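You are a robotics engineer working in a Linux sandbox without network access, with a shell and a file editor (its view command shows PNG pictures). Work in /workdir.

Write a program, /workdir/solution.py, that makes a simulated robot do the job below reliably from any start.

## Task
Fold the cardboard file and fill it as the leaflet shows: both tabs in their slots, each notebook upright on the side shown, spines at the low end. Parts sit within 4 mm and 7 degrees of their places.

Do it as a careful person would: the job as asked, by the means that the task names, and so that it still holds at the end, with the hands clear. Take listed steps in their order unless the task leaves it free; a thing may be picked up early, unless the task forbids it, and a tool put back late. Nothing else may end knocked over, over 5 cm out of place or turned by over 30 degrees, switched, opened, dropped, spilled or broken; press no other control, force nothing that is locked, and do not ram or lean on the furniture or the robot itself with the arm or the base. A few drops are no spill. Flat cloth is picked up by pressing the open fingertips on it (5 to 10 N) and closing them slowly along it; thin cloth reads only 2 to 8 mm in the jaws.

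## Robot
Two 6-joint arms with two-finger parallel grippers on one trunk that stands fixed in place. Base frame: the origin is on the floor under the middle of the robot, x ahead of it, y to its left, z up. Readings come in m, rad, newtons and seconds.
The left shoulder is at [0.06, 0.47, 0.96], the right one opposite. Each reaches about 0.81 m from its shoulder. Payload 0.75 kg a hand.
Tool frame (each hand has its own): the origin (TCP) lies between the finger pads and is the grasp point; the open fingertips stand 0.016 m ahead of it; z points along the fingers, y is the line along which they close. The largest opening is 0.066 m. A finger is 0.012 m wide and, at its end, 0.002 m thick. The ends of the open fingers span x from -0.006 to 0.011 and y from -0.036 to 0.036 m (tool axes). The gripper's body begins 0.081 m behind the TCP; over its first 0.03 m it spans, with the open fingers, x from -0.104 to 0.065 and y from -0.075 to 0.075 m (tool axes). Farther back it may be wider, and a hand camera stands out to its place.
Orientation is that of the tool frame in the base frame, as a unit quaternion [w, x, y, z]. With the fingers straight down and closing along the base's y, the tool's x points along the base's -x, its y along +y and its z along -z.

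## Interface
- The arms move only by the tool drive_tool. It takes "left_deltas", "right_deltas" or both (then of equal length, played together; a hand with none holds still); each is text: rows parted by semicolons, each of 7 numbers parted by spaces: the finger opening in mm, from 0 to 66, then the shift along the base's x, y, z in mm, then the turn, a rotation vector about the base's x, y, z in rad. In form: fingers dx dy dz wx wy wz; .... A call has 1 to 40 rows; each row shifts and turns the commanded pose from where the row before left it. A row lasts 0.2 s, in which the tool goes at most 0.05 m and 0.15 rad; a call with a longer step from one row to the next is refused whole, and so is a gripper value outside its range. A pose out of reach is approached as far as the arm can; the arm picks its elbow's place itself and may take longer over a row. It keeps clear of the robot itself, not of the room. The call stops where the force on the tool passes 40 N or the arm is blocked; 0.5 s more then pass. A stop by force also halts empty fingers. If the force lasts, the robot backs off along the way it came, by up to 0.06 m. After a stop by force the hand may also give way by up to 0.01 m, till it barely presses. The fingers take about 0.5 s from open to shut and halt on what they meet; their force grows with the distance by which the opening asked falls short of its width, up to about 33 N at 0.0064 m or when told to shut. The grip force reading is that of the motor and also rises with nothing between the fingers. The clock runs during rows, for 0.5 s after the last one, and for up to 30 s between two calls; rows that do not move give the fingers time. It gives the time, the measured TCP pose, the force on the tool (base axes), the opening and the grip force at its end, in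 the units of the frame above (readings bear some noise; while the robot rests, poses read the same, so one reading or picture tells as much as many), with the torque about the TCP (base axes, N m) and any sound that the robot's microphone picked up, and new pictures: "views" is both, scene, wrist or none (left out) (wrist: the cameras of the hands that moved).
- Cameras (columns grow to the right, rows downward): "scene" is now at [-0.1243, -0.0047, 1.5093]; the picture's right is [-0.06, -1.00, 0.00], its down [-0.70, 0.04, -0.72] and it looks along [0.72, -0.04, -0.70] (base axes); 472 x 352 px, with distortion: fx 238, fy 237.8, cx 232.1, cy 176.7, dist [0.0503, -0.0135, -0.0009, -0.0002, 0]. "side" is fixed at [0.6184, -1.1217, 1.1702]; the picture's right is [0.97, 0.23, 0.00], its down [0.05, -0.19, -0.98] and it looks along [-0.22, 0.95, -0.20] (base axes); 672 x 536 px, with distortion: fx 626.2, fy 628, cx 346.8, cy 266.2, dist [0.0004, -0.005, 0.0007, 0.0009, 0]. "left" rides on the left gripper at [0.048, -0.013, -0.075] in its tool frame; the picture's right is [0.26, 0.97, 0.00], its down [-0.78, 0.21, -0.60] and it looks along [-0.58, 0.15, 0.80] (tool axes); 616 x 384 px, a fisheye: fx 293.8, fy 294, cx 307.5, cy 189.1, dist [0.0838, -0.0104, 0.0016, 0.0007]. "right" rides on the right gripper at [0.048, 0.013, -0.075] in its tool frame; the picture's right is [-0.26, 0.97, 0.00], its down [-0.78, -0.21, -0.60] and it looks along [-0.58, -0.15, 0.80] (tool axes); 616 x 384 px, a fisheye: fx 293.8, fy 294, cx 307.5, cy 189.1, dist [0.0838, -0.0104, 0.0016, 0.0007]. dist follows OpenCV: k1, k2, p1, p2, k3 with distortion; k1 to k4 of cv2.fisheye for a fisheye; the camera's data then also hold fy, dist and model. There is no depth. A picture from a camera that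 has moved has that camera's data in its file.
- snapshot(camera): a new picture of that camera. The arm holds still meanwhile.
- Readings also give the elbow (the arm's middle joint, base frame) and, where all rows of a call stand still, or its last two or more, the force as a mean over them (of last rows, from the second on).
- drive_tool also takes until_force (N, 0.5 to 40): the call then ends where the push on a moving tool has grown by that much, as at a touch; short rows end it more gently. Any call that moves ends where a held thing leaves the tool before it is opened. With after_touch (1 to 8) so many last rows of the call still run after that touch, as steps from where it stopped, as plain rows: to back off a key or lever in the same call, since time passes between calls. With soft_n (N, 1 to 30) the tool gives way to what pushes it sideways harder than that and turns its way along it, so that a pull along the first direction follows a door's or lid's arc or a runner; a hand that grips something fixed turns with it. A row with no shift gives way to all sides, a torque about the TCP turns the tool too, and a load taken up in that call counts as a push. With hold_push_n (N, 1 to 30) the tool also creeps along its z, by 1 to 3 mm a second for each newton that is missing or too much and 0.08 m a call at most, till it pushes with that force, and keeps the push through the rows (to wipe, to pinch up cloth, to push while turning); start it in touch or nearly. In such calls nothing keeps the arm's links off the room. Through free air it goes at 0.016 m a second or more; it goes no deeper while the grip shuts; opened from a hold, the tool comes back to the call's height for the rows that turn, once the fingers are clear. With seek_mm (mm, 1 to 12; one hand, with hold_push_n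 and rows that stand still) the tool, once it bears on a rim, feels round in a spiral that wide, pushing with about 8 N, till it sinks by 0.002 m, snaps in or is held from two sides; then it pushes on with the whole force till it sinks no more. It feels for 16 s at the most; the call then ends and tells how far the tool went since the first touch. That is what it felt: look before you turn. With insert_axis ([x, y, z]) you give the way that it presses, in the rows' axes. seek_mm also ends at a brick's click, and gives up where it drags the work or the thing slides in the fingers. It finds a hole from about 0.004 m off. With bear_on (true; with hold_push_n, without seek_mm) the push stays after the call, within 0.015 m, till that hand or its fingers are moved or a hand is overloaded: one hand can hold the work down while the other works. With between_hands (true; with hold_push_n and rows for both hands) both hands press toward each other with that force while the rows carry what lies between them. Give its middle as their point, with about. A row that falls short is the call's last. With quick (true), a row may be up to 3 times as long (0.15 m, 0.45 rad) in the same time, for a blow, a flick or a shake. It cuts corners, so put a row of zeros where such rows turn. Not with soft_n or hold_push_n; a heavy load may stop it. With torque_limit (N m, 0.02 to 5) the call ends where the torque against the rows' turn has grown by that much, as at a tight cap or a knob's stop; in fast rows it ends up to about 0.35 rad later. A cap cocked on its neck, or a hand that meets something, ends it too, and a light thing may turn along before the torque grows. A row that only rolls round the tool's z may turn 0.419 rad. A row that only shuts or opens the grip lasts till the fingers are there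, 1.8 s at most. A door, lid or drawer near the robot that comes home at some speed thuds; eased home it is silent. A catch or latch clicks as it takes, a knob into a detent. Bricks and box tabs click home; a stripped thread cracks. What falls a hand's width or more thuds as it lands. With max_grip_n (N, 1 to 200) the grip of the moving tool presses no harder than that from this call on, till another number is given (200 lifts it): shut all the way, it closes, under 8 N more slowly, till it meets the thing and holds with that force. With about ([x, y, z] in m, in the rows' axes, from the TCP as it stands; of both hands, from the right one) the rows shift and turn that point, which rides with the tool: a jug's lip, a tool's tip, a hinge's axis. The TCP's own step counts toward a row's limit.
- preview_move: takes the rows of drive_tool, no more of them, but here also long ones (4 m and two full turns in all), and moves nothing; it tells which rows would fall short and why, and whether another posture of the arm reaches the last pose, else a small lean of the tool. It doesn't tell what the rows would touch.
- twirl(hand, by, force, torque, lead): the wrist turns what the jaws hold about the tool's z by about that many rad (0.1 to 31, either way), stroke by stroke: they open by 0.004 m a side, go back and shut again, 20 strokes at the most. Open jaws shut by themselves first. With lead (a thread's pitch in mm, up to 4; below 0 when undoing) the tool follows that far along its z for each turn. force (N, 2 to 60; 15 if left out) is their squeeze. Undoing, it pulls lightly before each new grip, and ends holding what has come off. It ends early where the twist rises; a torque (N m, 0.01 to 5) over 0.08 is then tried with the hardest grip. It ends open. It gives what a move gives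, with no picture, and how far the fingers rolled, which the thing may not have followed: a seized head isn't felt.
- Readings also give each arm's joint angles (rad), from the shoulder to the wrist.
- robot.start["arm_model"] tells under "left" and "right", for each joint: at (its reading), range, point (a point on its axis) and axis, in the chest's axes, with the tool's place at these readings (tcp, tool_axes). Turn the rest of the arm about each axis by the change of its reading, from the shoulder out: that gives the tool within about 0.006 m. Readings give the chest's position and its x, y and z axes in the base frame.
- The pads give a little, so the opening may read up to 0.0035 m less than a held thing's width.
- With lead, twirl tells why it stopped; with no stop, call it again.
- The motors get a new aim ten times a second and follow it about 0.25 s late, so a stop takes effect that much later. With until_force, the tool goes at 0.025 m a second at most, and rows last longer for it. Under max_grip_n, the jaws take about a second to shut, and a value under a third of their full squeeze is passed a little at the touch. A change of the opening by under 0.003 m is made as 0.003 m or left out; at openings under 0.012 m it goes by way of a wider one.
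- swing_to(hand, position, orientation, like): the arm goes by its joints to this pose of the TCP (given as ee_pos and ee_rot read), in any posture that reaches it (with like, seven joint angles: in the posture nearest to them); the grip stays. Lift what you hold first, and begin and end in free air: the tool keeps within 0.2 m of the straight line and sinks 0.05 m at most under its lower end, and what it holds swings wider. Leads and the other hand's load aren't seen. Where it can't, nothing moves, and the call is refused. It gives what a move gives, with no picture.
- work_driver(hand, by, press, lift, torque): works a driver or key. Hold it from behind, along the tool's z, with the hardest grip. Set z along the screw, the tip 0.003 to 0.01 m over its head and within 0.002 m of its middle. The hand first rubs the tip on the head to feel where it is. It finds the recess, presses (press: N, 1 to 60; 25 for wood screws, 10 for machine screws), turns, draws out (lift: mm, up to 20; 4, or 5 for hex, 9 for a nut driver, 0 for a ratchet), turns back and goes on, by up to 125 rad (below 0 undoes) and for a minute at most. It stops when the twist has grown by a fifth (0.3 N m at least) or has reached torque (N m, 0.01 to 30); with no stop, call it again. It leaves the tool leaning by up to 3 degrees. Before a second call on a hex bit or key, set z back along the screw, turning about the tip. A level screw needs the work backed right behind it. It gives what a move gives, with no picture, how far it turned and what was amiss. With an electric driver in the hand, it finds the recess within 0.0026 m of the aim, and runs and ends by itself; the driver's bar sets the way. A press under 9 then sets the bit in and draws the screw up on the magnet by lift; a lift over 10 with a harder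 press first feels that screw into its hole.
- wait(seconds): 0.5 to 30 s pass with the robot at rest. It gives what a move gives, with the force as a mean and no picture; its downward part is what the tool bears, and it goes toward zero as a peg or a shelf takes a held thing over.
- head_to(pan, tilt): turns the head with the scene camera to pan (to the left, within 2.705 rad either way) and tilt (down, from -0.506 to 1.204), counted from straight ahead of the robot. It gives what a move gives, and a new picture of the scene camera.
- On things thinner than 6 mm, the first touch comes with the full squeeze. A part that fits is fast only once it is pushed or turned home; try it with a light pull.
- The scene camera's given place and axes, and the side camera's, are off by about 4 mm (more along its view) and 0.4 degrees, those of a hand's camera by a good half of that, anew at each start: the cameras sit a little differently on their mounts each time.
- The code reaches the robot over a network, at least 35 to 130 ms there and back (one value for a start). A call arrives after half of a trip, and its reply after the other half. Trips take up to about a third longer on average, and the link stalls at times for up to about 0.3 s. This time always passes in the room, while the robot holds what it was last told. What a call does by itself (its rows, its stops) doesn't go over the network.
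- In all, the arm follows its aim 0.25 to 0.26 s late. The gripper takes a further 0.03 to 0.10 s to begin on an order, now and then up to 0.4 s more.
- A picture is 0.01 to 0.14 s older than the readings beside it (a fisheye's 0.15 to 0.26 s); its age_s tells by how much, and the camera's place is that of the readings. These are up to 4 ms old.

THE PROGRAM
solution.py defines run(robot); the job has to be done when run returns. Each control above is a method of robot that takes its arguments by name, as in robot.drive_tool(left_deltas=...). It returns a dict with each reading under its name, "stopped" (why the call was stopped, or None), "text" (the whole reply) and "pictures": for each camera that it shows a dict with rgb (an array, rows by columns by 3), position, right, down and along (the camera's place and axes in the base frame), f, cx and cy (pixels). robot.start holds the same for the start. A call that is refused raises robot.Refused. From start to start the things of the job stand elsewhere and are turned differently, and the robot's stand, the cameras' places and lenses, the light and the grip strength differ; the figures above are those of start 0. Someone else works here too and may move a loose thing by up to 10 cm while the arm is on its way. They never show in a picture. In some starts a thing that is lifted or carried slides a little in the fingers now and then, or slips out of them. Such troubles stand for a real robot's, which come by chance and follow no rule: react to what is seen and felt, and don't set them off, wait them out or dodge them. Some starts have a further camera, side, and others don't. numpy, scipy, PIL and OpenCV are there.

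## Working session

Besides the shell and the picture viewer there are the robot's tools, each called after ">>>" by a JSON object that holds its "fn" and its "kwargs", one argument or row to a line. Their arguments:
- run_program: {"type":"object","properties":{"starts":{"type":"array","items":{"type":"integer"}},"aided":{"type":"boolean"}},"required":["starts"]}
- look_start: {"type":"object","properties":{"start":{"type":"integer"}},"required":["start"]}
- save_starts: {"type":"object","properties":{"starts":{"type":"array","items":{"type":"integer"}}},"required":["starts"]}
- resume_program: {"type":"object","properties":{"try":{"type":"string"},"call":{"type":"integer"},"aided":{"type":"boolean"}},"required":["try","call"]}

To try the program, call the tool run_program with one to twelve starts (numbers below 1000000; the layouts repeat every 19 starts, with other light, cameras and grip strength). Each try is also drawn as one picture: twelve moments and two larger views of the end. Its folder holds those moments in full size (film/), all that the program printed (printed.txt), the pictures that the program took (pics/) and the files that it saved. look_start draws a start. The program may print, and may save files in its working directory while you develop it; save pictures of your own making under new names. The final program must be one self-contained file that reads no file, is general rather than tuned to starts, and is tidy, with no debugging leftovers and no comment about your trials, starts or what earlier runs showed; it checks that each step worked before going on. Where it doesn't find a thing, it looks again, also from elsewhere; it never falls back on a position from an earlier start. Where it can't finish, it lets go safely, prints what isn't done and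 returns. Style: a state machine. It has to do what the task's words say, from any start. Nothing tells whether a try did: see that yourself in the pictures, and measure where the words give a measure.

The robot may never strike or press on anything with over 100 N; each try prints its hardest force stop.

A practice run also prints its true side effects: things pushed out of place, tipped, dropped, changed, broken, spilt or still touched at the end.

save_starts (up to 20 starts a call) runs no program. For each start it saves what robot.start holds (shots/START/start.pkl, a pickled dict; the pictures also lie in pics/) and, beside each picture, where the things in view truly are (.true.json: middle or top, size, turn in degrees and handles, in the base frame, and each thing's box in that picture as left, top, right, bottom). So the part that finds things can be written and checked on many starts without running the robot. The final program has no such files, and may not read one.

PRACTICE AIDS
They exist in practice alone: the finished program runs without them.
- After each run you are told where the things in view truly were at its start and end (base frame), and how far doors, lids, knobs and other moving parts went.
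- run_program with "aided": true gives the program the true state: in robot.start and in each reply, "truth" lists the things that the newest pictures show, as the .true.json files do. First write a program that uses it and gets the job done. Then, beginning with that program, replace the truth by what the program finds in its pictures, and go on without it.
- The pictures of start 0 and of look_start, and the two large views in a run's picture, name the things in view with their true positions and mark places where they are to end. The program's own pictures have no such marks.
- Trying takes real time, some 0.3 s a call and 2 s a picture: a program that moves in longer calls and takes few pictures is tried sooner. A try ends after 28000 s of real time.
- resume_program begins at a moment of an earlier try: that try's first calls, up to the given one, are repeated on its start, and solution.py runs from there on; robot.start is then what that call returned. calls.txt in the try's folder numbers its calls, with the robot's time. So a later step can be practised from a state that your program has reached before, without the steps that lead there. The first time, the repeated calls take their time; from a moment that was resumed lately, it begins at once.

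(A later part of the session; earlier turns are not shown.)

```bash
cd /workdir; cat src/57_cal.py src/65_books.py src/70_plan.py src/80_job.py
```

```text
# ------------------------------------------- choosing views, and calibration

# The outline of an open finger as the hand's camera sees it, in the tool frame.
FINGER = np.array([(11.32, 45.51, -4), (8.36, 33.11, 16), (-1.85, 33.03, 16), (-10.19, 35.26, -8)])


def viewpoints(arm, room, things, distances, chance, count):
    """Joint angles from which the hand's camera looks down on some points, the hand well clear of them."""
    n = 6000
    axes = (rotation(chance.uniform(-0.9, 0.9, (n, 3)) * (1, 1, 0)) @ rotation(np.pi * Y)
            @ rotation(chance.uniform(-np.pi, np.pi, (n, 1)) * Z))
    rays = axes @ arm.mount[:3, :3] @ unit((0, -0.2, 1))
    tips = pose(axes, things.mean(0) - rays * chance.uniform(*distances, (n, 1)) - axes @ arm.mount[:3, 3]) @ TIP
    tips = tips[(rays[:, 2] < -0.72) & (arm.reach.gaps(tips, room)[1] > 90)]
    balls = carry(tips, np.vstack([GRIPPER[:, :3], np.zeros(3)]))
    tips = tips[np.linalg.norm(balls[:, :, None] - things, axis=-1).min((1, 2)) > 90]
    margins = arm.reach.margins(tips[:, None], room)[0]
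    joints = arm.reach.joints(tips)[margins.argmax(0), np.arange(len(tips))]
    joints = joints[margins.max(0) > 0.3][:count]
    if not len(joints):
        raise Trouble(f'the {arm.side} hand finds no place to look from')
    return joints


def most_telling(candidates, slopes, count, start, effort=1.5):
    """A short tour of the candidates whose measurements together tell most; slopes are per usual error."""
    told = np.array([each_one.T @ each_one for each_one in map(slopes, candidates)])
    known, chosen, tour = np.eye(told.shape[-1]), [], [start]
    for _ in range(min(count, len(candidates))):
        far = abs(candidates[:, None] - [start, *candidates[chosen]]).max(-1).min(1)
        gain = np.linalg.slogdet(known + told)[1] - effort * far
        gain[chosen] = -np.inf
        chosen.append(gain.argmax())
        known = known + told[chosen[-1]]
    while chosen:
        tour.append(candidates[chosen.pop(abs(candidates[chosen] - tour[-1]).max(1).argmin())])
    return tour[1:]


def finger_outline(eye):
    points, across = [], []
    for corners in (FINGER, FINGER * (1, -1, 1)):
        for a, b in zip(corners, corners[1:]):
            out = unit(np.cross(b - a, a - eye))
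            points.extend(a + np.linspace(0.15, 0.85, 8)[:, None] * (b - a))
            across.extend([out * np.sign(out @ (a - corners.mean(0)))] * 8)
    return Contour(np.array(points), np.array(across), None, np.ones(len(points), bool))


def place_camera(view, image, outline, guesses, width, spread):
    """Correct a view's place by a known outline. Gives that measurement's weights, or None if it failed."""
    edge = outline(view.eye)
    sparse = Contour(edge.points[::3], edge.across[::3], None, None) if len(edge.points) > 100 else edge
    view.place = inverse(guesses[view.contrast(gaussian_filter(image, 1.3), sparse, guesses, width).argmax()]) @ view.place
    for reach in (10, 6, 4, 3, 3):
        edge = outline(view.eye)
        misses, found = view.find_edges(image, edge, reach)
        slopes = view.camera_slopes(edge)[found]
        view.place = view.place @ twist(robust_step(slopes, misses[found], spread, max(0.5, reach / 6)))
    good = abs(misses[found]) < 1
    if good.sum() < max(20, 0.6 * view.shows(view.project(edge.points)).sum()):
        return None
    doubt = np.linalg.inv(slopes[good].T @ slopes[good] / 3 + 1e-9 * np.eye(6)) + np.diag([0.3] * 3 + [0.001] * 3) ** 2
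    return np.linalg.cholesky(np.linalg.inv(doubt)).T


def error_slopes(place_with, errors):
    """How a camera twists for the usual amount of each of the arm's errors."""
    back_here = inverse(place_with(errors))
    return 100 * np.array([untwist(back_here @ place_with(errors + step)) for step in np.diag(Reach.SPREAD / 100)]).T


def fit_errors(sights):
    """The arm's errors from sights (place as a function of them, place seen, weights), and each sight's misfit."""
    usual = np.zeros(len(Reach.SPREAD))
    for _ in range(4):
        errors = usual * Reach.SPREAD
        slopes = np.vstack([weights @ error_slopes(place_with, errors) for place_with, _, weights in sights])
        misses = np.array([weights @ untwist(inverse(place_with(errors)) @ seen) for place_with, seen, weights in sights])
        usual += np.linalg.solve(slopes.T @ slopes + np.eye(len(usual)), slopes.T @ misses.ravel() - usual)
    return usual * Reach.SPREAD, np.linalg.norm(misses, axis=1)


def calibrate(arm, room, state, chance, count, distances):
    """Find an arm's errors by looking at the flat blank from many sides, and at its own fingers."""
    def slopes(joints):
        view = arm.lens.moved_to(arm.camera(joints))
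        edge = contour(state, view.eye)
        shown = view.shows(view.project(edge.points))
        per_error = error_slopes(partial(arm.camera, joints), arm.reach.errors)
        return view.camera_slopes(edge)[shown] @ per_error * max(0, shown.mean() - 0.35)

    steps, middle = grid(np.arange(-45, 46, 5), np.arange(-45, 46, 5), np.arange(-7.5, 8, 1.5)), on_table(state[:3])
    guesses = on_table(state[:3] + steps) @ inverse(middle)
    candidates = viewpoints(arm, room, carry(middle, shape_of(state)), distances, chance, 150)
    sights, lights = [], []
    for joints in most_telling(candidates, slopes, count, arm.goal, effort=0):
        arm.travel(joints)
        view = arm.look()
        lights.append(view.light)
        weights = place_camera(view, view.light + 1.5 * view.warmth, partial(contour, state), guesses, 5,
                               np.array([10] * 3 + [0.03] * 3))
        if weights is not None:
            sights.append((partial(arm.camera, arm.joints), view.place, weights))
    own = View(arm.lens.lens, arm.mount)
    weights = place_camera(own, -np.mean(lights, 0), finger_outline, pose(origin=grid(*[np.arange(-8, 9)] * 3)), 1,
                           np.array([3] * 3 + [0.001] * 3))
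    if weights is not None:
        sights.append((lambda errors: arm.mount @ twist(errors[12:]), own.place, weights))
    while len(sights) >= max(5, count - 2):
        errors, misfits = fit_errors(sights)
        if misfits.max() < 5:
            arm.reach = Reach(arm.side, errors)
            return
        del sights[misfits.argmax()]
    raise Trouble(f'the views of the {arm.side} hand do not agree')

# ---------------------------------------------------------- the notebooks
# A notebook's frame: the origin under its middle, x from the spine to the fore-edge.

# Where it ends in the file; how deep it is gripped; how far to the second side of its place it comes in; and
# the gates it may come through: so far behind its place and so high.
Book = namedtuple('Book', 'name size place depth aside gates')
BOOKS = (Book('orange', np.array([150, 22, 185]), shift(0, -14, CARD), 30, 7, ((0, 138),)),
         Book('green', np.array([155, 24, 210]), shift(0, 14, CARD), 21, 12, ((0, 203), (185, 138))))
RACK_FLOOR, RACK = 10, np.array([164, 124, 70])
# Where along its top the fingertips hold it, and how far they lean.
BOOK_GRIPS = ((0, 0), (3, 15), (5, 30), (-5, 45), (-20, 60), (-25, 75), (-30, 88))


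def ways_to_load(book):
    return [(grip, gate, draw) for grip in BOOK_GRIPS for gate in book.gates for draw in (0, 70)]


def standing(frame, size):
    return frame @ shift(z=size[2] / 2), size / 2


def outline_of(size):
    return grid(np.linspace(-0.5, 0.5, 7), (-0.5, 0.5), (0, 1)) * size


def book_hold(book, x, lean):
    depth = book.depth if lean < 70 else book.depth - 5
    return hand((x, 0, book.size[2] - depth), (cs(lean)[1], 0, -cs(lean)[0]), Y)


def book_route(book, frame, places, gate, draw):
    """A notebook's frames on the way to each place: 4 to lift it, drawing it back; 6 across; 3 to lower it."""
    out = frame @ np.array([HERE, shift(z=8), shift(-draw, 0, 72), shift(-1.5 * draw, 0, 138)])
    start, height = spot_of(out[-1]), out[-1, 2, 3] - TABLE
    way = spot_way(start, spot_of(places @ shift(-gate[0], book.aside)))
    t = np.linspace(1 / 6, 1, 6)[:, None]
    across = on_table(start + way[:, None] * t) @ pose(origin=Z * (height + np.minimum(2 * t, 1) * (gate[1] - height)))
    down = places[:, None] @ np.array([shift(0, book.aside, 135), shift(z=70), HERE])
    return np.concatenate([np.broadcast_to(out, (len(places), 4, 4, 4)), across, down], 1)

# ---------------------------------------------------------------- planning

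SPOTS = grid(np.arange(260, 620, 20), np.arange(-140, 480, 20), np.arange(-180, 180, 10))
EASY, BARELY = 0.22, 0.08


class Planner:
    """Tells how easily a step is done with the file at some spot, and where to take the file if it is not."""

    def __init__(self, room, left, right):
        self.room, self.left, self.right = room, left, right

    def ways(self, fold, state):
        """The left arm works; where the file has to be held, the arms may also change parts."""
        scripts = fold.moves(state)
        return [(self.left, script) for script in scripts] + [(self.right, script) for script in scripts if script.holds]

    def script_ease(self, arm, script, shape, spots):
        ease = script.margins(arm, spots).max((0, 1))
        if len(script.carried) > 1:
            swept = carry(np.array(script.carried[1:]), shape).reshape(-1, 3)
            fair = np.flatnonzero(ease > 0)
            ease[fair[self.room.clearance(carry(on_table(spots[fair]), swept)).min(1) < 6]] = 0
        if script.holds:
            fair = ease > 0
            ease[fair] = np.minimum(ease[fair], script.hold_margins(arm, spots[fair]).max(0))
        return ease

    def book_margins(self, book, way, spots):
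        grip, gate, draw = way
        earlier = BOOKS[:[other.name for other in BOOKS].index(book.name)]
        room, files = self.room.without(book.name, *[other.name for other in earlier]), on_table(spots)
        routes = book_route(book, room.books[book.name], files @ book.place, gate, draw)
        gaps = [room.clearance(carry(routes[:, 3:10], outline_of(book.size)))]
        for other in earlier:
            in_file = carry(inverse(files)[:, None] @ routes[:, 3:10], outline_of(book.size))
            gaps.append(box_distance(in_file, *standing(other.place, other.size)))
        margins = self.right.reach.margins(routes @ book_hold(book, *grip), room, straightest=0.05)
        return margins * (np.min(gaps, (0, 2, 3)) > 12)

    def ease(self, step, state, spots):
        """The ease of each way to do a step, at each spot."""
        if isinstance(step, Book):
            return np.array([self.book_margins(step, way, spots).max((0, 1)) for way in ways_to_load(step)])
        shape = shape_of(state)
        return np.array([self.script_ease(*way, shape, spots) for way in self.ways(step, state)])

    def best_ease(self, step, state, spots):
        """The ease of the best way at each spot; the file stays at one spot for both notebooks."""
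        ease = np.full(len(spots), 0.4)
        for part in BOOKS if isinstance(step, Book) else [step]:
            fair = ease > 0
            ways = self.ease(part, state, spots[fair])
            ease[fair] = np.minimum(ease[fair], (np.minimum(ways, 0.4) - 0.003 * np.arange(len(ways))[:, None]).max(0))
        return ease

    def rank_spots(self, steps, state, spots):
        """A merit for each spot: it must suit the first step, and is the better the more of the next it suits."""
        merit, left = np.zeros(len(spots)), np.arange(len(spots))
        for i, step in enumerate(steps):
            ease = self.best_ease(step, state, spots[left])
            merit[left] += np.where(ease > BARELY / 2, ease + (ease > EASY), 0) * 0.5 ** i
            left = left[ease > BARELY / 2]
            left = left[np.argsort(-merit[left])[:1500]]
            if not len(left):
                break
            if isinstance(step, Fold):
                state = altered(state, step.result)
        return merit

    def slide(self, state, spot):
        """The arm and the script that take the file to a spot, or None. It may turn early or late on the way."""
        here, shape = on_table(state[:3]), shape_of(state)
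        gap = min(4, self.room.clearance(carry(here, shape)).min() - 1)
        for powers in ((1, 1, 1), (0.5, 0.5, 2), (2, 2, 0.5)):
            route = state[:3] + spot_way(state[:3], spot) * np.linspace(0, 1, 8)[:, None] ** powers
            if self.room.holds(shape, route[1:], gap).all():
                scripts = ways_to_slide(state, inverse(here) @ on_table(route))
                for arm in (self.left, self.right):
                    for script in scripts:
                        if script.margins(arm, state[None, :3]).max() > 0.17:
                            return arm, script
        return None

    def relocation(self, steps, state):
        """The best slide that makes the next steps easier, or else one that leads toward it; None to stay."""
        spots = np.vstack([state[:3], SPOTS[self.room.holds(shape_of(state), SPOTS)]])
        merit = self.rank_spots(steps, state, spots)
        worth = merit - 2e-4 * spot_distance(spots, state[:3])
        better = np.flatnonzero(worth > worth[0] + 0.04)
        better = better[np.argsort(-worth[better])]
        if not len(better):
            return None
        nearer = np.argsort(spot_distance(spots, spots[better[0]]))
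        nearer = nearer[:np.flatnonzero(nearer == 0)[0]]
        for i in (*better[:20], *better[20:620:6], *nearer[:1200:8]):
            found = self.slide(state, spots[i])
            if found:
                return found
        return None



# ------------------------------------------------------------------ the job

class Job:
    """A state machine: each state is a method that does its part and gives the next state."""

    MOST_TRIES, MOST_TROUBLES = 5, 14

    def __init__(self, robot):
        self.robot, self.room = robot, Room()
        self.left, self.right = Arm(robot, 'left', self.room), Arm(robot, 'right', self.room)
        self.left.partner, self.right.partner = self.right, self.left
        self.planner = Planner(self.room, self.left, self.right)
        self.chance = np.random.default_rng(0)
        self.working = self.holder = None
        self.calibrated = False
        self.state = self.expected = None
        self.loaded = []
        self.tries, self.slides, self.troubles = Counter(), 0, 0

    def run(self, state):
        while state:
            try:
                state = state()
            except (Trouble, self.robot.Refused) as trouble:
                print('Trouble:', trouble)
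                self.troubles += 1
                state = self.recover if self.troubles <= self.MOST_TROUBLES else None

    # ------------------------------------------------------------- states

    def start(self):
        for arm in (self.left, self.right):
            arm.park()
        return self.survey

    def calibrate(self):
        calibrate(self.use(self.left), self.room, self.state, self.chance, 9, (280, 380))
        calibrate(self.use(self.right), self.room, self.state, self.chance, 6, (300, 500))
        self.calibrated = True
        return self.inspect

    def inspect(self):
        self.find_file(self.left)
        return self.decide

    def decide(self):
        steps = [fold for fold in FOLDS if not fold.done(self.state)]
        steps += [book for book in BOOKS if book.name not in self.loaded]
        if not steps:
            return self.finish
        step = steps[0]
        if self.tries[step.name] >= self.MOST_TRIES:
            return self.finish
        ease = self.planner.best_ease(step, self.state, self.state[None, :3])[0]
        if ease < EASY - 0.03 and self.slides < 3 and not self.loaded:
            coming = [later for later in steps[:4] if later is not BOOKS[1]]
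            found = self.planner.relocation(coming, self.state)
            if found:
                return partial(self.slide, *found)
        self.slides = 0
        return partial(self.fold if isinstance(step, Fold) else self.load, step)

    def slide(self, arm, script):
        self.slides += 1
        self.expected = np.r_[spot_of(on_table(self.state[:3]) @ script.carried[-1]), self.state[3:]]
        self.perform(arm, script)
        return self.inspect

    def fold(self, fold):
        way = self.choose_way(fold)
        self.expected = altered(self.state, fold.result)
        self.perform(*self.planner.ways(fold, self.state)[way])
        return self.inspect

    def load(self, book):
        arm = self.use(self.right)
        self.find_books()
        way = ways_to_load(book)[self.choose_way(book)]
        margins = self.planner.book_margins(book, way, self.state[None, :3])[..., 0]
        flip, posture = np.unravel_index(margins.argmax(), margins.shape)
        hold = book_hold(book, *way[0]) @ (FLIP if flip else HERE)
        place = on_table(self.state[:3]) @ book.place
        tips = book_route(book, self.room.books[book.name], place[None], *way[1:])[0] @ hold
        arm.travel(arm.reach.joints(back(tips[0], 75))[posture])
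        arm.grip(46, FULL)
        if not arm.move(tips[0], step=8):
            raise Trouble(f'the hand met something over the {book.name} notebook')
        arm.grip(0)
        if abs(arm.width - book.size[1] + 1.5) > 3.5:
            raise Trouble(f'the fingers missed the {book.name} notebook')
        arm.push = 3 * Z
        arm.move(*tips[1:3], step=10)
        arm.move(*tips[3:11])
        arm.move(up(tips[12], 130), step=4)
        arm.move(tips[12], step=7)
        arm.push = np.zeros(3)
        arm.grip(book.size[1] + 8)
        arm.move(up(tips[12], book.depth + 15), step=8)
        arm.grip(WIDE)
        self.room.put(book, place)
        self.loaded.append(book.name)
        return self.decide

    def recover(self):
        arm = self.working
        if arm:
            arm.push = np.zeros(3)
            arm.grip(WIDE)
            arm.move(back(arm.tip, 40), up(back(arm.tip, 40), 40), step=10)
        self.release_hold()
        return self.inspect if self.calibrated else self.start

    def finish(self):
        self.use(None)

    # ------------------------------------------------------------ helpers

    def use(self, arm):
        """Only one arm is over the table at a time."""
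        if self.working not in (None, arm):
            self.working.park()
        self.working = arm
        return arm

    def choose_way(self, step):
        ease = self.planner.ease(step, self.state, self.state[None, :3])[:, 0]
        self.tries[step.name] += 1
        if ease.max() < BARELY:
            raise Trouble(f'no room to {step.name}')
        worth = [min(e, 0.3) - 0.005 * way - 0.06 * self.tries[step.name, way] - (e < BARELY) for way, e in enumerate(ease)]
        way = int(np.argmax(worth))
        self.tries[step.name, way] += 1
        return way

    def file_views(self, arm, count):
        """Pictures of the file from the places that tell most about it."""
        def slopes(joints):
            view = arm.lens.moved_to(arm.camera(joints))
            edge = contour(self.expected, view.eye)
            shown = view.shows(view.project(edge.points))
            return (state_slopes(self.expected, edge) / view.pixel_size(edge.points)[:, None])[shown] * shown.mean() ** 2 / 3

        things = carry(on_table(self.expected[:3]), shape_of(self.expected))
        candidates = viewpoints(self.use(arm), self.room, things, (280, 400), self.chance, 60)
        views = []
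        for joints in most_telling(candidates, slopes, count, arm.goal):
            arm.travel(joints)
            views.append(arm.look())
        return views

    def perform(self, arm, script):
        """Play a script on the file, while the other hand holds it if need be."""
        turned = self.approach(self.use(arm), script)
        self.confirm(arm)
        self.room.file_states = [self.state, self.expected]
        if script.holds:
            hold = script.holds[script.hold_margins(arm, self.state[None, :3]).argmax()]
            self.holder = arm.partner
            self.play(self.holder, hold, self.approach(self.holder, hold))
            if not CARD - 3.5 < self.holder.width < 4 * CARD:
                raise Trouble('the other hand missed the side')
        self.play(arm, script, turned)
        self.release_hold()
        arm.grip(WIDE)

    def approach(self, arm, script):
        """Go to where a script begins, in the posture that suits it best; gives the way round of the hand."""
        margins = script.margins(arm, self.state[None, :3])[..., 0]
        flip, posture = np.unravel_index(margins.argmax(), margins.shape)
        turned = FLIP if flip else HERE
        arm.travel(arm.reach.joints(on_table(self.state[:3]) @ script.path()[0] @ turned)[posture])
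        return turned

    def play(self, arm, script, turned):
        arm.grip(script[0][2]['opening'], FULL)
        halted = False
        for i, (action, args, options) in enumerate(script):
            if action == 'go_on_alone':
                self.release_hold()
                continue
            if action != 'move':
                getattr(arm, action)(*args)
                continue
            tips = on_table(self.state[:3]) @ np.array(args) @ turned
            first = np.linalg.norm((tips - arm.tip)[:, :3, 3], axis=1).argmin() if halted else 0
            opening = np.broadcast_to(arm.opening if options['opening'] is None else options['opening'], len(tips))[first:]
            halted = not arm.move(*tips[first:], **{**options, 'opening': opening})
            if halted and i < script.approach:
                raise Trouble('the hand met something on its way to the card')

    def release_hold(self):
        arm, self.holder = self.holder, None
        if arm:
            arm.press(0)
            arm.grip(26)
            arm.move(back(arm.tip, 85))
            arm.grip(WIDE)
            arm.park()


def run(robot):
    job = Job(robot)
    job.run(job.start)
```

```bash
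cd /workdir; cat dev/spy.py dev/o dev/ed.py dev/build.py dev/show.py dev/pl2.py
```

```text
"""Development harness: logs, marks for resuming, and the true state."""
import sys,pickle,glob,os,time,traceback,json
sys.path.insert(0,'/workdir/dev')
import sol
from sol import *
np.set_printoptions(precision=1,suppress=True,linewidth=200)
AB={'fs':('side',-1),'ss':('side',1),'fsle':('ear',-1,-1),'fste':('ear',-1,1),'ssle':('ear',1,-1),'sste':('ear',1,1),'tow':('outer',1),'twt':('top',1),'tiw':('inner',1),'low':('outer',-1),'lwt':('top',-1),'liw':('inner',-1)}
PIV={k:PANELS[n].point for k,n in AB.items()}; PIV.update(fste=(94,-92.8,1.5),sste=(94,92.8,1.5),fsle=(-94,-61.2,1.5),ssle=(-94,61.2,1.5))
def short(name): return ''.join(w[0] for w in name.replace('cardboard file','').split()) if name.startswith('cardboard file') else None
def true_file(th,old):
    st=np.zeros(15) if old is None else old.copy(); t={short(n):x for n,x in th.items() if short(n) is not None}
    for k,n in AB.items():
        if k in t: st[SLOT[n]]=t[k]['now']
    A=[];B=[];U=[];V=[]
    for k,x in t.items():
        if k=='': A.append((0,0,1.5)); B.append(x['centre'])
        elif k in AB: M=panel_frame(AB[k],st); U.append(M[:3,:3]@PANELS[AB[k]].axis); V.append(x['axis']); A.append(carry(M,PIV[k])); B.append(x['pivot'])
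    if len(A)<2: return st,99,list(AB)
    A=np.array(A); B=1000*np.array(B); a0,b0=A.mean(0),B.mean(0)
    R=Rotation.align_vectors(np.vstack([B-b0,100*np.array(V)]),np.vstack([A-a0,100*np.array(U)]))[0].as_matrix()
    st[:3]=spot_of(pose(R,b0-R@a0)); return st,np.degrees(np.arccos(min(1,R[2,2]))),[k for k in AB if k not in t]
def text(st,stale=()):
    a=lambda *ks:'/'.join('%.0f%s'%(st[SLOT[AB[k]]]+0.,'?'*(k in stale)) for k in ks).replace('-0','0')
    return '@%.0f,%.0f,%.0f F %s S %s L %s T %s'%(*st[:3],a('fs','fsle','fste'),a('ss','ssle','sste'),a('low','lwt','liw'),a('tow','twt','tiw'))
class Spy:
    def __init__(s,robot):
        s.r=robot; s.start=robot.start; s.Refused=robot.Refused; s.out=open('out.txt','w',buffering=1); s.truth={t['name']:t for t in robot.start.get('truth',[])}; s.fresh={}; s.notes=[]; s.time=0
    def pr(s,*a): print(*a,file=s.out)
    def __getattr__(s,name):
        def call(**kw):
            try: r=getattr(s.r,name)(**kw)
            except s.Refused as e: s.notes.append('REFUSED %s %s'%(name,str(e)[:90])); raise
            s.time=r.get('time_s',s.time)
            if name in('snapshot','head_to') or kw.get('views'): t={t['name']:t for t in r.get('truth',[])}; s.truth.update(t); s.fresh.update(t)
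            for l in r['text'].split('\n'):
                if l.startswith('heard'): s.notes.append(l[7:])
                elif 'left the tool' in l: s.notes.append('slip')
                elif l.startswith('stopped'): s.notes.append('STOP '+l.split(':')[1].split('(')[0].strip()[:50])
                elif 'short' in l and not l.startswith('stops so') and name=='drive_tool': s.notes.append('SHORT '+l[:100])
            return r
        return call
def pack(v): return dict(lens={k:x for k,x in v.lens.items() if k!='rgb'},png=cv2.imencode('.png',v.rgb)[1],place=v.place)
def unpack(d,side='left'): return View({**d['lens'],'rgb':cv2.imdecode(d['png'],1)},d['place'],free_of_fingers(side) if side else None)
def keep(kind,**d):
    with open('data.pkl','ab') as f: pickle.dump((kind,d),f)
def records(run):
    with open(run+'/data.pkl','rb') as f:
        while True:
            try: yield pickle.load(f)
            except EOFError: return
START=int(os.getcwd().split('start')[-1]) if 'start' in os.getcwd() else None
class Logged(Job):
    stands=9; true=None; doing='begin'; stop_at=None
    def mark(s):
        d={k:v for k,v in vars(s).items() if k not in('robot','left','right','planner','working','holder')}
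        arms={a.side:{k:v for k,v in vars(a).items() if k not in('robot','lens','room','partner')} for a in(s.left,s.right)}
        for a in arms.values(): a['reply']={k:v for k,v in a['reply'].items() if k!='pictures'}
        pickle.dump((d,arms,s.working and s.working.side,s.robot.truth),open('mark%d.pkl'%s.robot.r._n,'wb'))
    def unmark(s,run,n):
        d,arms,w,s.robot.truth=pickle.load(open('/workdir/runs/%s/mark%d.pkl'%(run,n),'rb')); vars(s).update(d); s.planner=Planner(s.room,s.left,s.right)
        for a in(s.left,s.right): vars(a).update(arms[a.side]); a.room=s.room
        s.working=w and getattr(s,w)
    force={}
    def choose_way(s,step):
        w=super().choose_way(step)
        if step.name in s.force: order=s.force[step.name]; n=len(step.moves(s.state)); w=w//n*n+order[(s.tries[step.name]-1)%len(order)]
        pass; s.doing='%s:%d(%.2f)'%(step.name.replace('the ',''),w,s.planner.ease(step,s.state,s.state[None,:3])[w,0]); return w
    def slide(s,arm,script):
        s.doing='slide %s %s'%(arm.side[0],spot_of(on_table(s.state[:3])@script.carried[-1]).round().astype(int)); return super().slide(arm,script)
    def decide(s):
        for f in FOLDS[-2:]:
            if s.tries[f.name]>=s.stands and not f.done(s.state): sol.FOLDS[sol.FOLDS.index(f)]=f._replace(done=lambda st:True)
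        nxt=super().decide()
        if s.stop_at and s.stop_at(s,nxt): return None
        return nxt
    watch=()
    def shown(s,i,n,N,a):
        if 'latch' in s.doing: return a[0]=='pause' or a[0]=='grip' and a[1][0] in(0,13,14,19,40) or a[0]=='move' and i>n and a[2]['opening']==26
        return i>=n and (a[0]=='move' or a[0]=='grip')
    def decide_on(s): pass
    def perform(s,arm,script):
        if any(w in s.doing for w in s.watch):
            def show():
                r=s.robot; r.fresh={}
                for c in ('side' if 'side' in r.start['pictures'] else 'scene',arm.side): r.snapshot(camera=c)
                t,tilt,stale=true_file(r.fresh,s.true); e=TALL if 'tall' in s.doing else LOW; D=inverse(on_table(s.state[:3]))
                r.pr('      %s dx %.0f tilt %.0f tip %s w %.0f %s'%(text(t,stale).split(' L ')[0][13:] if 'stand' in s.doing else text(t,stale).split(' T ')[1]+' foot %.1f %.1f'%tuple(along_strip(1,strip_angles(t,1),118.8)),(D@on_table(t[:3]))[0,3],tilt,(D@arm.tip)[:3,3].round().astype(int),arm.width,' '.join(r.notes))); r.notes.clear()
            arm.show=show; old=list(script); script.clear(); n=script.approach
            for i,a in enumerate(old):
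                if a[0]=='move' and len(a[1])>50: h=len(a[1])//2; script.extend([('move',a[1][:h],a[2]),('show',(),{})]); a=('move',a[1][h:],a[2])
                script.append(a)
                if s.shown(i,n,len(old),a): script.append(('show',(),{}))
        super().perform(arm,script); vars(arm).pop('show',0)
    def recover(s): s.robot.notes.append('RECOVER'); return super().recover()
    def note_truth(s,extra=''):
        r=s.robot
        if r.fresh: s.true,tilt,stale=true_file(r.fresh,s.true); t=text(s.true,stale)+(' TILT %.0f'%tilt if tilt>1.5 else '')
        else: t=''
        r.pr('%4d %-28s %s %s %s'%(r.r._n,s.doing,t,extra,' '.join(r.notes))); r.notes.clear(); s.doing='(look)'
class Aided(Logged):
    def survey(s):
        from pl2 import layout
        from geo import truth
        for pan,tilt in((0.15,0.8),(0.6,0.8),(-0.35,0.8)): r=s.robot.head_to(pan=pan,tilt=tilt); p=r['pictures']['scene']; keep('scene',view=pack(View(p,camera_place(p))),head=(pan,tilt),truth=r['truth'])
        s.robot.head_to(pan=0.15,tilt=0.8); th={**truth(START%19),**s.robot.truth}; s.true=true_file(th,None)[0]; _,room=layout(START%19,th); vars(s.room).update(vars(room))
        s.state=s.expected=s.true.copy(); s.room.file_states=[s.state]; return s.calibrate
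    def find_file(s,arm):
        s.robot.fresh={}; views=s.file_views(arm,2); doing=s.doing; s.note_truth()
        keep('file',views=[pack(v) for v in views],side=arm.side,before=s.state,expected=s.expected,true=s.true,doing=doing); s.state=s.expected=s.true.copy(); s.room.file_states=[s.state]
    def confirm(s,arm):
        s.robot.fresh={}; v=arm.look(); t=true_file(s.robot.fresh,s.true)[0]; keep('hover',view=pack(v),side=arm.side,state=s.state,true=t,doing=s.doing)
        if spot_distance(t[:3],s.state[:3])>10: s.robot.notes.append('MOVED'); s.expected=t; raise Trouble('moved')
    def book_views(s):
        arm=s.right; things=np.vstack([carry(s.room.books[b.name],outline_of(b.size)) for b in BOOKS if b.name not in s.loaded] or [carry(s.room.books[b.name],outline_of(b.size)) for b in BOOKS])
        s.robot.fresh={}; views=[]
        for q in viewpoints(s.use(arm),s.room,things,(280,420),s.chance,2): arm.travel(q); views.append(arm.look())
        keep('books',views=[pack(v) for v in views],truth=dict(s.robot.truth),loaded=list(s.loaded))
    def true_book(s,b): t=s.robot.truth[b.name+' notebook']; return on_table((*1000*np.array(t['centre'][:2]),t['yaw']))@shift(z=1000*t['centre'][2]-b.size[2]/2-TABLE),t['tilt']
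    def find_books(s):
        s.book_views()
        for b in BOOKS: s.room.put(b,s.true_book(b)[0])
    def load(s,book):
        nxt=super().load(book); s.robot.fresh={}; s.file_views(s.right,1); s.note_truth(); s.report(); return nxt
    def report(s):
        for b in BOOKS:
            if b.name in s.loaded: F,tilt=s.true_book(b); D=inverse(on_table(s.true[:3]))@F; s.robot.pr('    ',b.name,D[:3,3],'yaw %.0f tilt %.0f'%(spot_of(D)[2],tilt))
def launch(robot,cls,resume=None,first='decide',**attrs):
    spy=Spy(robot); t=time.time()
    if resume: spy.start=pickle.load(open('/workdir/runs/%s/start.pkl'%resume[0],'rb'))
    pickle.dump(dict(spy.start),open('start.pkl','wb')); job=cls(spy)
    if resume: job.unmark(*resume)
    for k,v in attrs.items(): setattr(cls,k,staticmethod(v) if callable(v) else v)
    try: job.run(getattr(job,first) if resume else job.start)
    except Exception: spy.pr(traceback.format_exc()[-900:])
    spy.pr('END',job.doing,' '.join(spy.notes),'sim %.0f real %.0f'%(spy.time,time.time()-t))
#!/bin/bash
# dev/o [run] [first pattern]: the log from the first line that matches on
n=$(ls -d /workdir/runs/* | tail -1 | xargs basename | cut -d_ -f1); [ -n "$1" ] && [ "$1" != . ] && n=$1
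for d in /workdir/runs/${n}_*; do basename $d; awk -v p="${2:-.}" '$0~p{f=1} f||/STOP|TILT|SHORT|RECOVER|MOVED|REFUSED|!!/' $d/out.txt | sed -E 's/ +/ /g; s/first/1/; s/second/2/; s/ wall//' | cut -c1-170; grep -h "Trouble\|Not done" $d/printed.txt | sort | uniq -c | cut -c1-150; done
import sys
def sub(f,old,new,count=1):
    p='/workdir/src/'+f if not f.startswith('/') else f; s=open(p).read()
    assert s.count(old)>=1,(f,old[:60]); assert count==0 or s.count(old)==count,(f,old[:60],s.count(old)); open(p,'w').write(s.replace(old,new))
def between(f,a,b,new):
    p='/workdir/src/'+f if not f.startswith('/') else f; s=open(p).read(); i=s.index(a); j=s.index(b,i+1) if b else len(s); open(p,'w').write(s[:i]+new+s[j:])
import glob
open('/workdir/dev/sol.py','w').write(''.join(open(f).read() for f in sorted(glob.glob('/workdir/src/*.py'))).rstrip()+'\n')
import sys,glob,cv2,numpy as np,os
# show.py run cam[,cam] cols scale [x0 y0 x1 y1] [sel a:b]
run=sorted(glob.glob('/workdir/runs/*'))[-1] if sys.argv[1]=='.' else sorted(glob.glob('/workdir/runs/'+sys.argv[1]+'*'))[0]
fs=sorted(f for c in sys.argv[2].split(',') for f in glob.glob(run+'/pics/*_'+c+'.png')); cols=int(sys.argv[3]); sc=float(sys.argv[4]); rest=sys.argv[5:]
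fs=[f for f in fs if not os.path.basename(f).startswith('000_')]
if rest and (':' in rest[-1] or ',' in rest[-1]):
    s=rest.pop()
    fs=eval('fs[%s]'%s) if ':' in s else [fs[int(i)] for i in s.split(',') if i]
ims=[]
for f in fs:
    im=cv2.imread(f)
    if 'left' in f or 'right' in f: im=im[::-1,::-1]
    elif rest: x0,y0,x1,y1=map(int,rest); im=im[y0:y1,x0:x1]
    im=cv2.resize(im,None,fx=sc,fy=sc,interpolation=cv2.INTER_CUBIC if sc>1 else cv2.INTER_AREA)
    cv2.putText(im,os.path.basename(f)[:-4],(3,14),0,0.5,(0,255,255),1); ims.append(im)
H=max(i.shape[0] for i in ims); W=max(i.shape[1] for i in ims)
ims=[cv2.copyMakeBorder(i,0,H-i.shape[0],0,W-i.shape[1],0) for i in ims]
while len(ims)%cols: ims.append(ims[0]*0)
cv2.imwrite('/workdir/dev/a.png',np.vstack([np.hstack(ims[i:i+cols]) for i in range(0,len(ims),cols)]))
from cal1 import *
from geo import truth
LEAF={2:(.68,.27,-91),4:(.66,.2,-89),5:(.715,.017,-100),6:(.7,.26,-88),10:(.79,.25,-97),12:(.72,.22,-88),13:(.68,.38,-50),17:(.74,.26,-89)}
def layout(s,th=None):
    th=th or truth(s); room=Room(); t=th.get('file leaflet'); x,y,a=(*t['centre'][:2],t['yaw']) if t else LEAF[s]
    room.things['leaflet']=(on_table((1000*x,1000*y,a))@shift(0,-26,133)@hinge((0,0,0),X,-28),np.array([210,8,150]))
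    for b in BOOKS: t=th[b.name+' notebook']; room.put(b,on_table((*1000*np.array(t['centre'][:2]),t['yaw']))@shift(z=10))
    room.things['rack']=(room.books['orange']@shift(0,-36,-10),RACK*(.5,.5,1))
    P=grid(np.arange(90)*10+100,np.arange(140)*10-600).reshape(90,140,2)
    room.bare=((P-(170,0))@unit([400,430])>0)&((P-(420,620))@unit([400,-300])>-150) if s in (0,1,8,9,13,14,16) else (P[...,0]>(270 if s in (10,17) else 215))&(P[...,1]<640)
    return true_state(th),room
class A:
    def __init__(s,h,room): s.side=h; s.reach=Reach(h); s.room=room
if __name__=='__main__':
  for s in map(int,sys.argv[1:]):
    st,room=layout(s); P=Planner(room,A('left',room),A('right',room)); P.left.partner,P.right.partner=P.right,P.left; txt='START %d %s:'%(s,st[:3].round()); t=time.time(); steps=FOLDS+list(BOOKS); st0=st
    for i,f in enumerate(steps):
        for hop in range(3):
            e=P.ease(f,st,st[None,:3])[:,0]
            if e.max()>EASY: break
            r=P.relocation(steps[i:i+4],st)
            if r is None: break
            st=st.copy(); st[:3]=spot_of(on_table(st[:3])@r[1].carried[-1]); txt+=' >%s%s'%(r[0].side[0],st[:3].round().astype(int))
        k=(np.minimum(e,.3)-.01*np.arange(len(e))).argmax(); txt+=' %d:%d%s'%(i,k,'' if e[k]>EASY else '(%.2f!)'%e[k])
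        if isinstance(f,Fold): st=altered(st,f.result)
        else: room.put(f,on_table(st[:3])@f.place)
    print(txt,'%.0fs'%(time.time()-t),flush=True)
```

```bash
cd /workdir; dev/o . | cut -c1-150 | grep -v "(look)"
```

```text
079_start13
 47 begin @403,194,-73 F 0/0/0 S 0/0/0 L 0/0/0 T 0/0/0? 
 64 lift 1 low ear:0(0.50) @404,191,-73 F 0/31/0 S 0/0/0 L 0/0/0 T 0/0/0 
 87 lift 1 side:4(0.35) @411,189,-71 F 15/31/0 S 1/0/0 L 0/0/0 T 0/0/0? 
 104 lift 2 low ear:0(0.54) @412,185,-71 F 15/31/0 S 0/30/0 L 0/0/0 T 0/0/0 
 128 lift 2 side:1(0.36) @414,179,-74 F 14/31/0 S 21/30/0 L 1/0/0 T 0/0/0 
 145 slide l [440 100 -80] @443,98,-79 F 14/31/0 S 21/30/0 L 0/0/0 T 0/0/0? 
 169 fold 1 side:0(0.30) @472,99,-73 F 16/-2/0 S 21/30/0 L 1/0/0 T 0/0/0 slip
 192 fold 1 side:2(0.48) @526,105,-79 F 15/-1/0 S 21/30/0 L 0/0/0 T 3/0/0? slip
 214 fold 1 side:3(0.34) @537,104,-80 F 13/-1/0 S 20/30/0 L 0/0/0 T 3/0/0 
 238 fold 1 side:0(0.31) @548,102,-82 F 13/-1/0 S 20/30/0 L 0/0/0 T 3/0/0 
 255 lift 1 low ear:0(0.21) @550,99,-82 F 13/33/0 S 20/30/0 L 1/0/0 T 3/0/0? 
 278 lift 1 side:1(0.30) @545,97,-83 F 20/33/0 S 20/30/0 L 1/0/0 T 0/0/0? 
079_start17
 48 begin @475,315,-85 F 0/0/0 S 0/0/0 L 0/0/0 T 0/0/0 
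 65 lift 1 low ear:0(0.60) @475,312,-85 F 0/31/0 S 0/0/0 L 0/0/0 T 0/0/0 
 88 lift 1 side:0(0.40) @472,304,-86 F 23/31/0 S 1/0/0 L 0/0/0 T 0/0/0? 
 105 lift 2 low ear:0(0.49) @472,303,-86 F 23/31/0 S 0/32/0 L 0/0/0 T 0/0/0 
 129 lift 2 side:1(0.29) @472,302,-86 F 23/31/0 S 24/32/0 L 0/0/0 T 0/0/0 
 152 fold 1 side:0(0.43) @481,299,-87 F 62/20/0 S 24/32/0 L 0/1/0 T 0/0/0 
 171 slide l [ 360 360 -100] @361,361,-100 F 62/20/0 S 24/32/0 L 0/0/1 T 0/0/0 
 194 fold 2 side:0(0.40) @362,358,-100 F 60/20/0 S 61/17/0 L 0/1/0 T 0/0/0? 
 224 fold 1 low ear:1(0.37) @360,355,-101 F 60/65/0 S 60/17/0 L 0/1/0 T 0/0/0 
 255 fold 2 low ear:0(0.42) @356,355,-101 F 60/65/0 S 55/63/0 L 0/1/0 T 0/0/0 
 277 fold 2 side:1(0.48) @277,367,-99 F 59/65/0 S 55/57/0 L 0/1/0 T 0/0/0 slip
 301 fold 2 side:2(0.36) @282,369,-99 F 60/65/0 S 61/41/0 L 0/1/0 T 0/0/0 STOP the force on the tool passed its limit at 41 N
 320 slide l [ 480 360 -120] @483,360,-120 F 60/65/0 S 60/41/0 L 1/0/0 T 0/0/0 
 351 fold 2 low ear:3(0.32) @482,358,-119 F 60/65/0 S 60/66/0 L 0/0/0 T 0/0/0 
 382 fold 1 tall ear:0(0.39) @483,355,-120 F 60/65/64 S 60/66/0 L 0/0/0? T 0/0/0 
 401 slide l [ 360 380 -100] @361,379,-100 F 60/65/64 S 60/66/0 L 0/0/0? T 0/0/0 
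 431 fold 2 tall ear:2(0.41) @360,378,-100 F 60/65/64 S 56/66/62 L 1/0/0 T 0/0/0 
 449 raise tall:17(0.50) @362,380,-101 F 56/65/64 S 54/66/62 L 0/0/0? T 35/1/1 
 472 fold 1 side:1(0.31) @409,376,-99 F 61/61/60 S 54/66/62 L 0/0/0 T 6/0/0 STOP the force on the tool passed its limit at 44 N
 495 fold 2 side:3(0.42) @407,377,-99 F 60/61/60 S 61/52/61 L 0/0/0 T 4/0/0 
 513 raise tall:0(0.33) @408,375,-99 F 60/61/64 S 54/52/62 L 1/0/0? T 35/1/1 
079_start2
 51 begin @435,309,-102 F 0/0/0 S 0/0/0 L 0/0/0 T 0/0/0? REFUSED swing_to it found no way there; nothing moved
 68 lift 1 low ear:0(0.61) @431,301,-100 F 0/27/0 S 0/0/0 L 0/0/0 T 0/0/0 
 91 lift 1 side:0(0.37) @429,292,-99 F 22/27/0 S 1/0/0 L 0/0/0 T 0/0/0 
 109 lift 2 low ear:0(0.26) @425,276,-99 F 21/27/0 S 0/26/0 L 0/0/0 T 0/0/0 
 126 slide l [ 360 280 -100] @360,280,-100 F 21/27/0 S 0/26/0 L 0/0/0 T 0/0/0 
 149 lift 2 side:0(0.39) @358,272,-102 F 21/26/0 S 22/26/0 L 1/0/0 T 0/0/0 
 171 fold 1 side:0(0.35) @364,267,-102 F 55/19/0 S 22/26/0 L 0/1/0 T 0/0/0 
 193 fold 1 side:1(0.38) @368,266,-101 F 65/16/0 S 22/26/0 L 0/1/0 T 0/0/0 
 217 fold 2 side:2(0.30) @344,268,-103 F 63/16/0 S 42/26/0 L 0/1/0 T 0/0/0 
 240 fold 2 side:0(0.46) @347,268,-103 F 62/16/0 S 66/14/0 L 0/1/0 T 0/0/0? 
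 271 fold 1 tall ear:0(0.37) @347,267,-104 F 62/16/65 S 66/14/0 L 0/1/0 T 0/0/0 
 302 fold 2 tall ear:2(0.29) @339,269,-103 F 62/16/65 S 60/14/63 L 1/1/0 T 0/0/0 
 319 raise tall:19(0.30) @340,268,-102 F 58/16/65 S 60/14/63 L 1/1/0 T 35/1/1 
 337 slide l [ 420 120 -110] @422,120,-110 F 58/16/65 S 60/14/63 L 0/0/0 T 35/1/1 
 354 raise low:4(0.43) @424,126,-108 F 58/54/65 S 52/51/63 L 42/1/1 T 36/1/1 
 369 slide l [ 360 120 -100] @361,119,-100 F 58/54/65 S 52/51/63 L 42/1/1 T 36/1/1 
 391 fold 2 side:3(0.16) @362,115,-99 F 58/51/65 S 66/27/55 L 16/1/1 T 1/0/1? 
 406 slide l [ 420 60 -120] @421,60,-120 F 58/51/65 S 65/28/55 L 16/1/1 T 1/0/0 
 423 raise tall:16(0.44) @420,56,-121 F 59/51/65 S 56/28/63 L 20/1/1 T 34/1/1 
 437 slide l [400 240 -90] @402,239,-90 F 59/51/65 S 56/28/63 L 20/1/1 T 34/1/1 
 462 fold 2 side:1(0.28) @397,239,-91 F 58/51/65 S 66/27/55 L 15/1/1 T 2/0/0 
 481 slide l [ 420 120 -120] @426,116,-121 F 58/51/65 S 64/28/55 L 18/0/1 T 3/0/0 
 498 raise tall:8(0.43) @424,112,-122 F 59/51/65 S 56/28/63 L 20/0/1 T 33/1/1 
079_start4
 49 begin @415,301,-109 F 0/0/0 S 0/0/0 L 0/0/0 T 0/0/0 
 66 lift 1 low ear:0(0.57) @413,295,-107 F 0/31/0 S 0/0/0 L 0/0/0 T 0/0/0 
 90 lift 1 side:1(0.47) @412,287,-108 F 23/31/0 S 0/0/0 L 0/0/0 T 0/0/0 
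 108 slide l [ 380 340 -100] @381,338,-100 F 23/31/0 S 0/0/0 L 0/0/0? T 0/0/0 
 125 lift 2 low ear:0(0.55) @378,331,-100 F 23/31/0 S 0/31/0 L 0/0/0 T 0/0/0 
 148 lift 2 side:0(0.30) @381,322,-99 F 23/31/0 S 24/31/0 L 0/0/0 T 0/0/0 
 171 fold 1 side:0(0.43) @390,316,-98 F 61/20/0 S 24/31/0 L 1/1/0 T 0/0/0 
 194 fold 2 side:3(0.31) @390,313,-98 F 58/20/0 S 56/23/0 L 1/1/0 T 0/0/0? 
 216 fold 2 side:0(0.26) @387,312,-99 F 57/20/0 S 65/17/0 L 0/1/0 T 0/0/0 
 234 fold 1 low ear:1(0.37) @385,311,-99 F 57/65/0 S 64/17/0 L 0/1/0 T 0/0/0 
 250 fold 2 low ear:0(0.42) @386,310,-98 F 57/65/0 S 61/62/0 L 0/1/0 T 0/0/0? 
 269 fold 1 tall ear:0(0.33) @385,311,-97 F 57/65/64 S 61/62/0 L 0/1/0 T 0/0/0 
 287 slide l [380 380 -90] @379,381,-90 F 57/65/64 S 61/62/0 L 0/0/1 T 0/0/0 
 304 fold 2 tall ear:2(0.44) @370,377,-89 F 57/65/64 S 58/62/60 L 1/0/1 T 0/0/0 
 322 raise tall:17(0.34) @366,372,-86 F 54/65/64 S 59/62/60 L 1/0/1 T 34/1/1 
 340 slide l [400 240 -90] @403,241,-89 F 54/65/64 S 59/62/59 L 1/0/0 T 33/1/1 
 363 fold 1 side:1(0.39) @430,250,-84 F 55/50/60 S 58/62/59 L 0/0/0 T 8/0/0 
 387 fold 1 side:2(0.55) @430,246,-85 F 61/28/54 S 58/62/59 L 1/0/0 T 1/0/0 
 404 fold 1 low ear:2(0.28) @443,251,-80 F 54/60/54 S 58/62/59 L 1/0/0 T 1/0/0 
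 428 fold 1 side:3(0.58) @452,248,-80 F 59/31/50 S 58/62/59 L 1/1/0 T 1/0/0 
 445 fold 1 low ear:1(0.37) @449,246,-81 F 59/64/50 S 58/62/59 L 1/1/0 T 1/0/0? 
 463 slide l [ 460 320 -110] @462,321,-110 F 59/64/50 S 58/62/59 L 1/1/0 T 2/0/0? 
 481 raise tall:0(0.39) @463,316,-110 F 59/64/64 S 54/62/60 L 1/1/0? T 35/1/1 
 500 slide l [380 240 -90] @381,241,-90 F 59/64/64 S 54/62/59 L 1/0/0? T 35/1/1 
 526 fold 2 side:2(0.46) @385,239,-85 F 58/64/64 S 63/48/57 L 1/1/1 T 16/1/1 
 544 slide l [ 500 400 -100] @501,402,-100 F 58/64/63 S 63/48/57 L 1/1/1 T 15/1/1 
 562 raise tall:2(0.33) @501,398,-100 F 58/64/64 S 55/49/60 L 1/1/1 T 34/1/1 
 582 slide l [380 240 -90] @385,244,-89 F 58/64/64 S 55/49/59 L 1/0/1 T 33/1/1 
 605 fold 2 side:5(0.43) @386,242,-88 F 58/63/64 S 64/29/52 L 1/0/1 T 11/11/1 
 621 fold 2 low ear:1(0.35) @391,240,-85 F 58/63/63 S 62/63/52 L 0/0/1 T 8/11/1 
 639 slide l [ 480 380 -110] @482,382,-110 F 58/63/63 S 62/63/52 L 1/1/0 T 7/11/1 
 657 raise tall:8(0.40) @483,381,-110 F 56/63/64 S 54/63/59 L 1/1/0 T 33/10/1 
```

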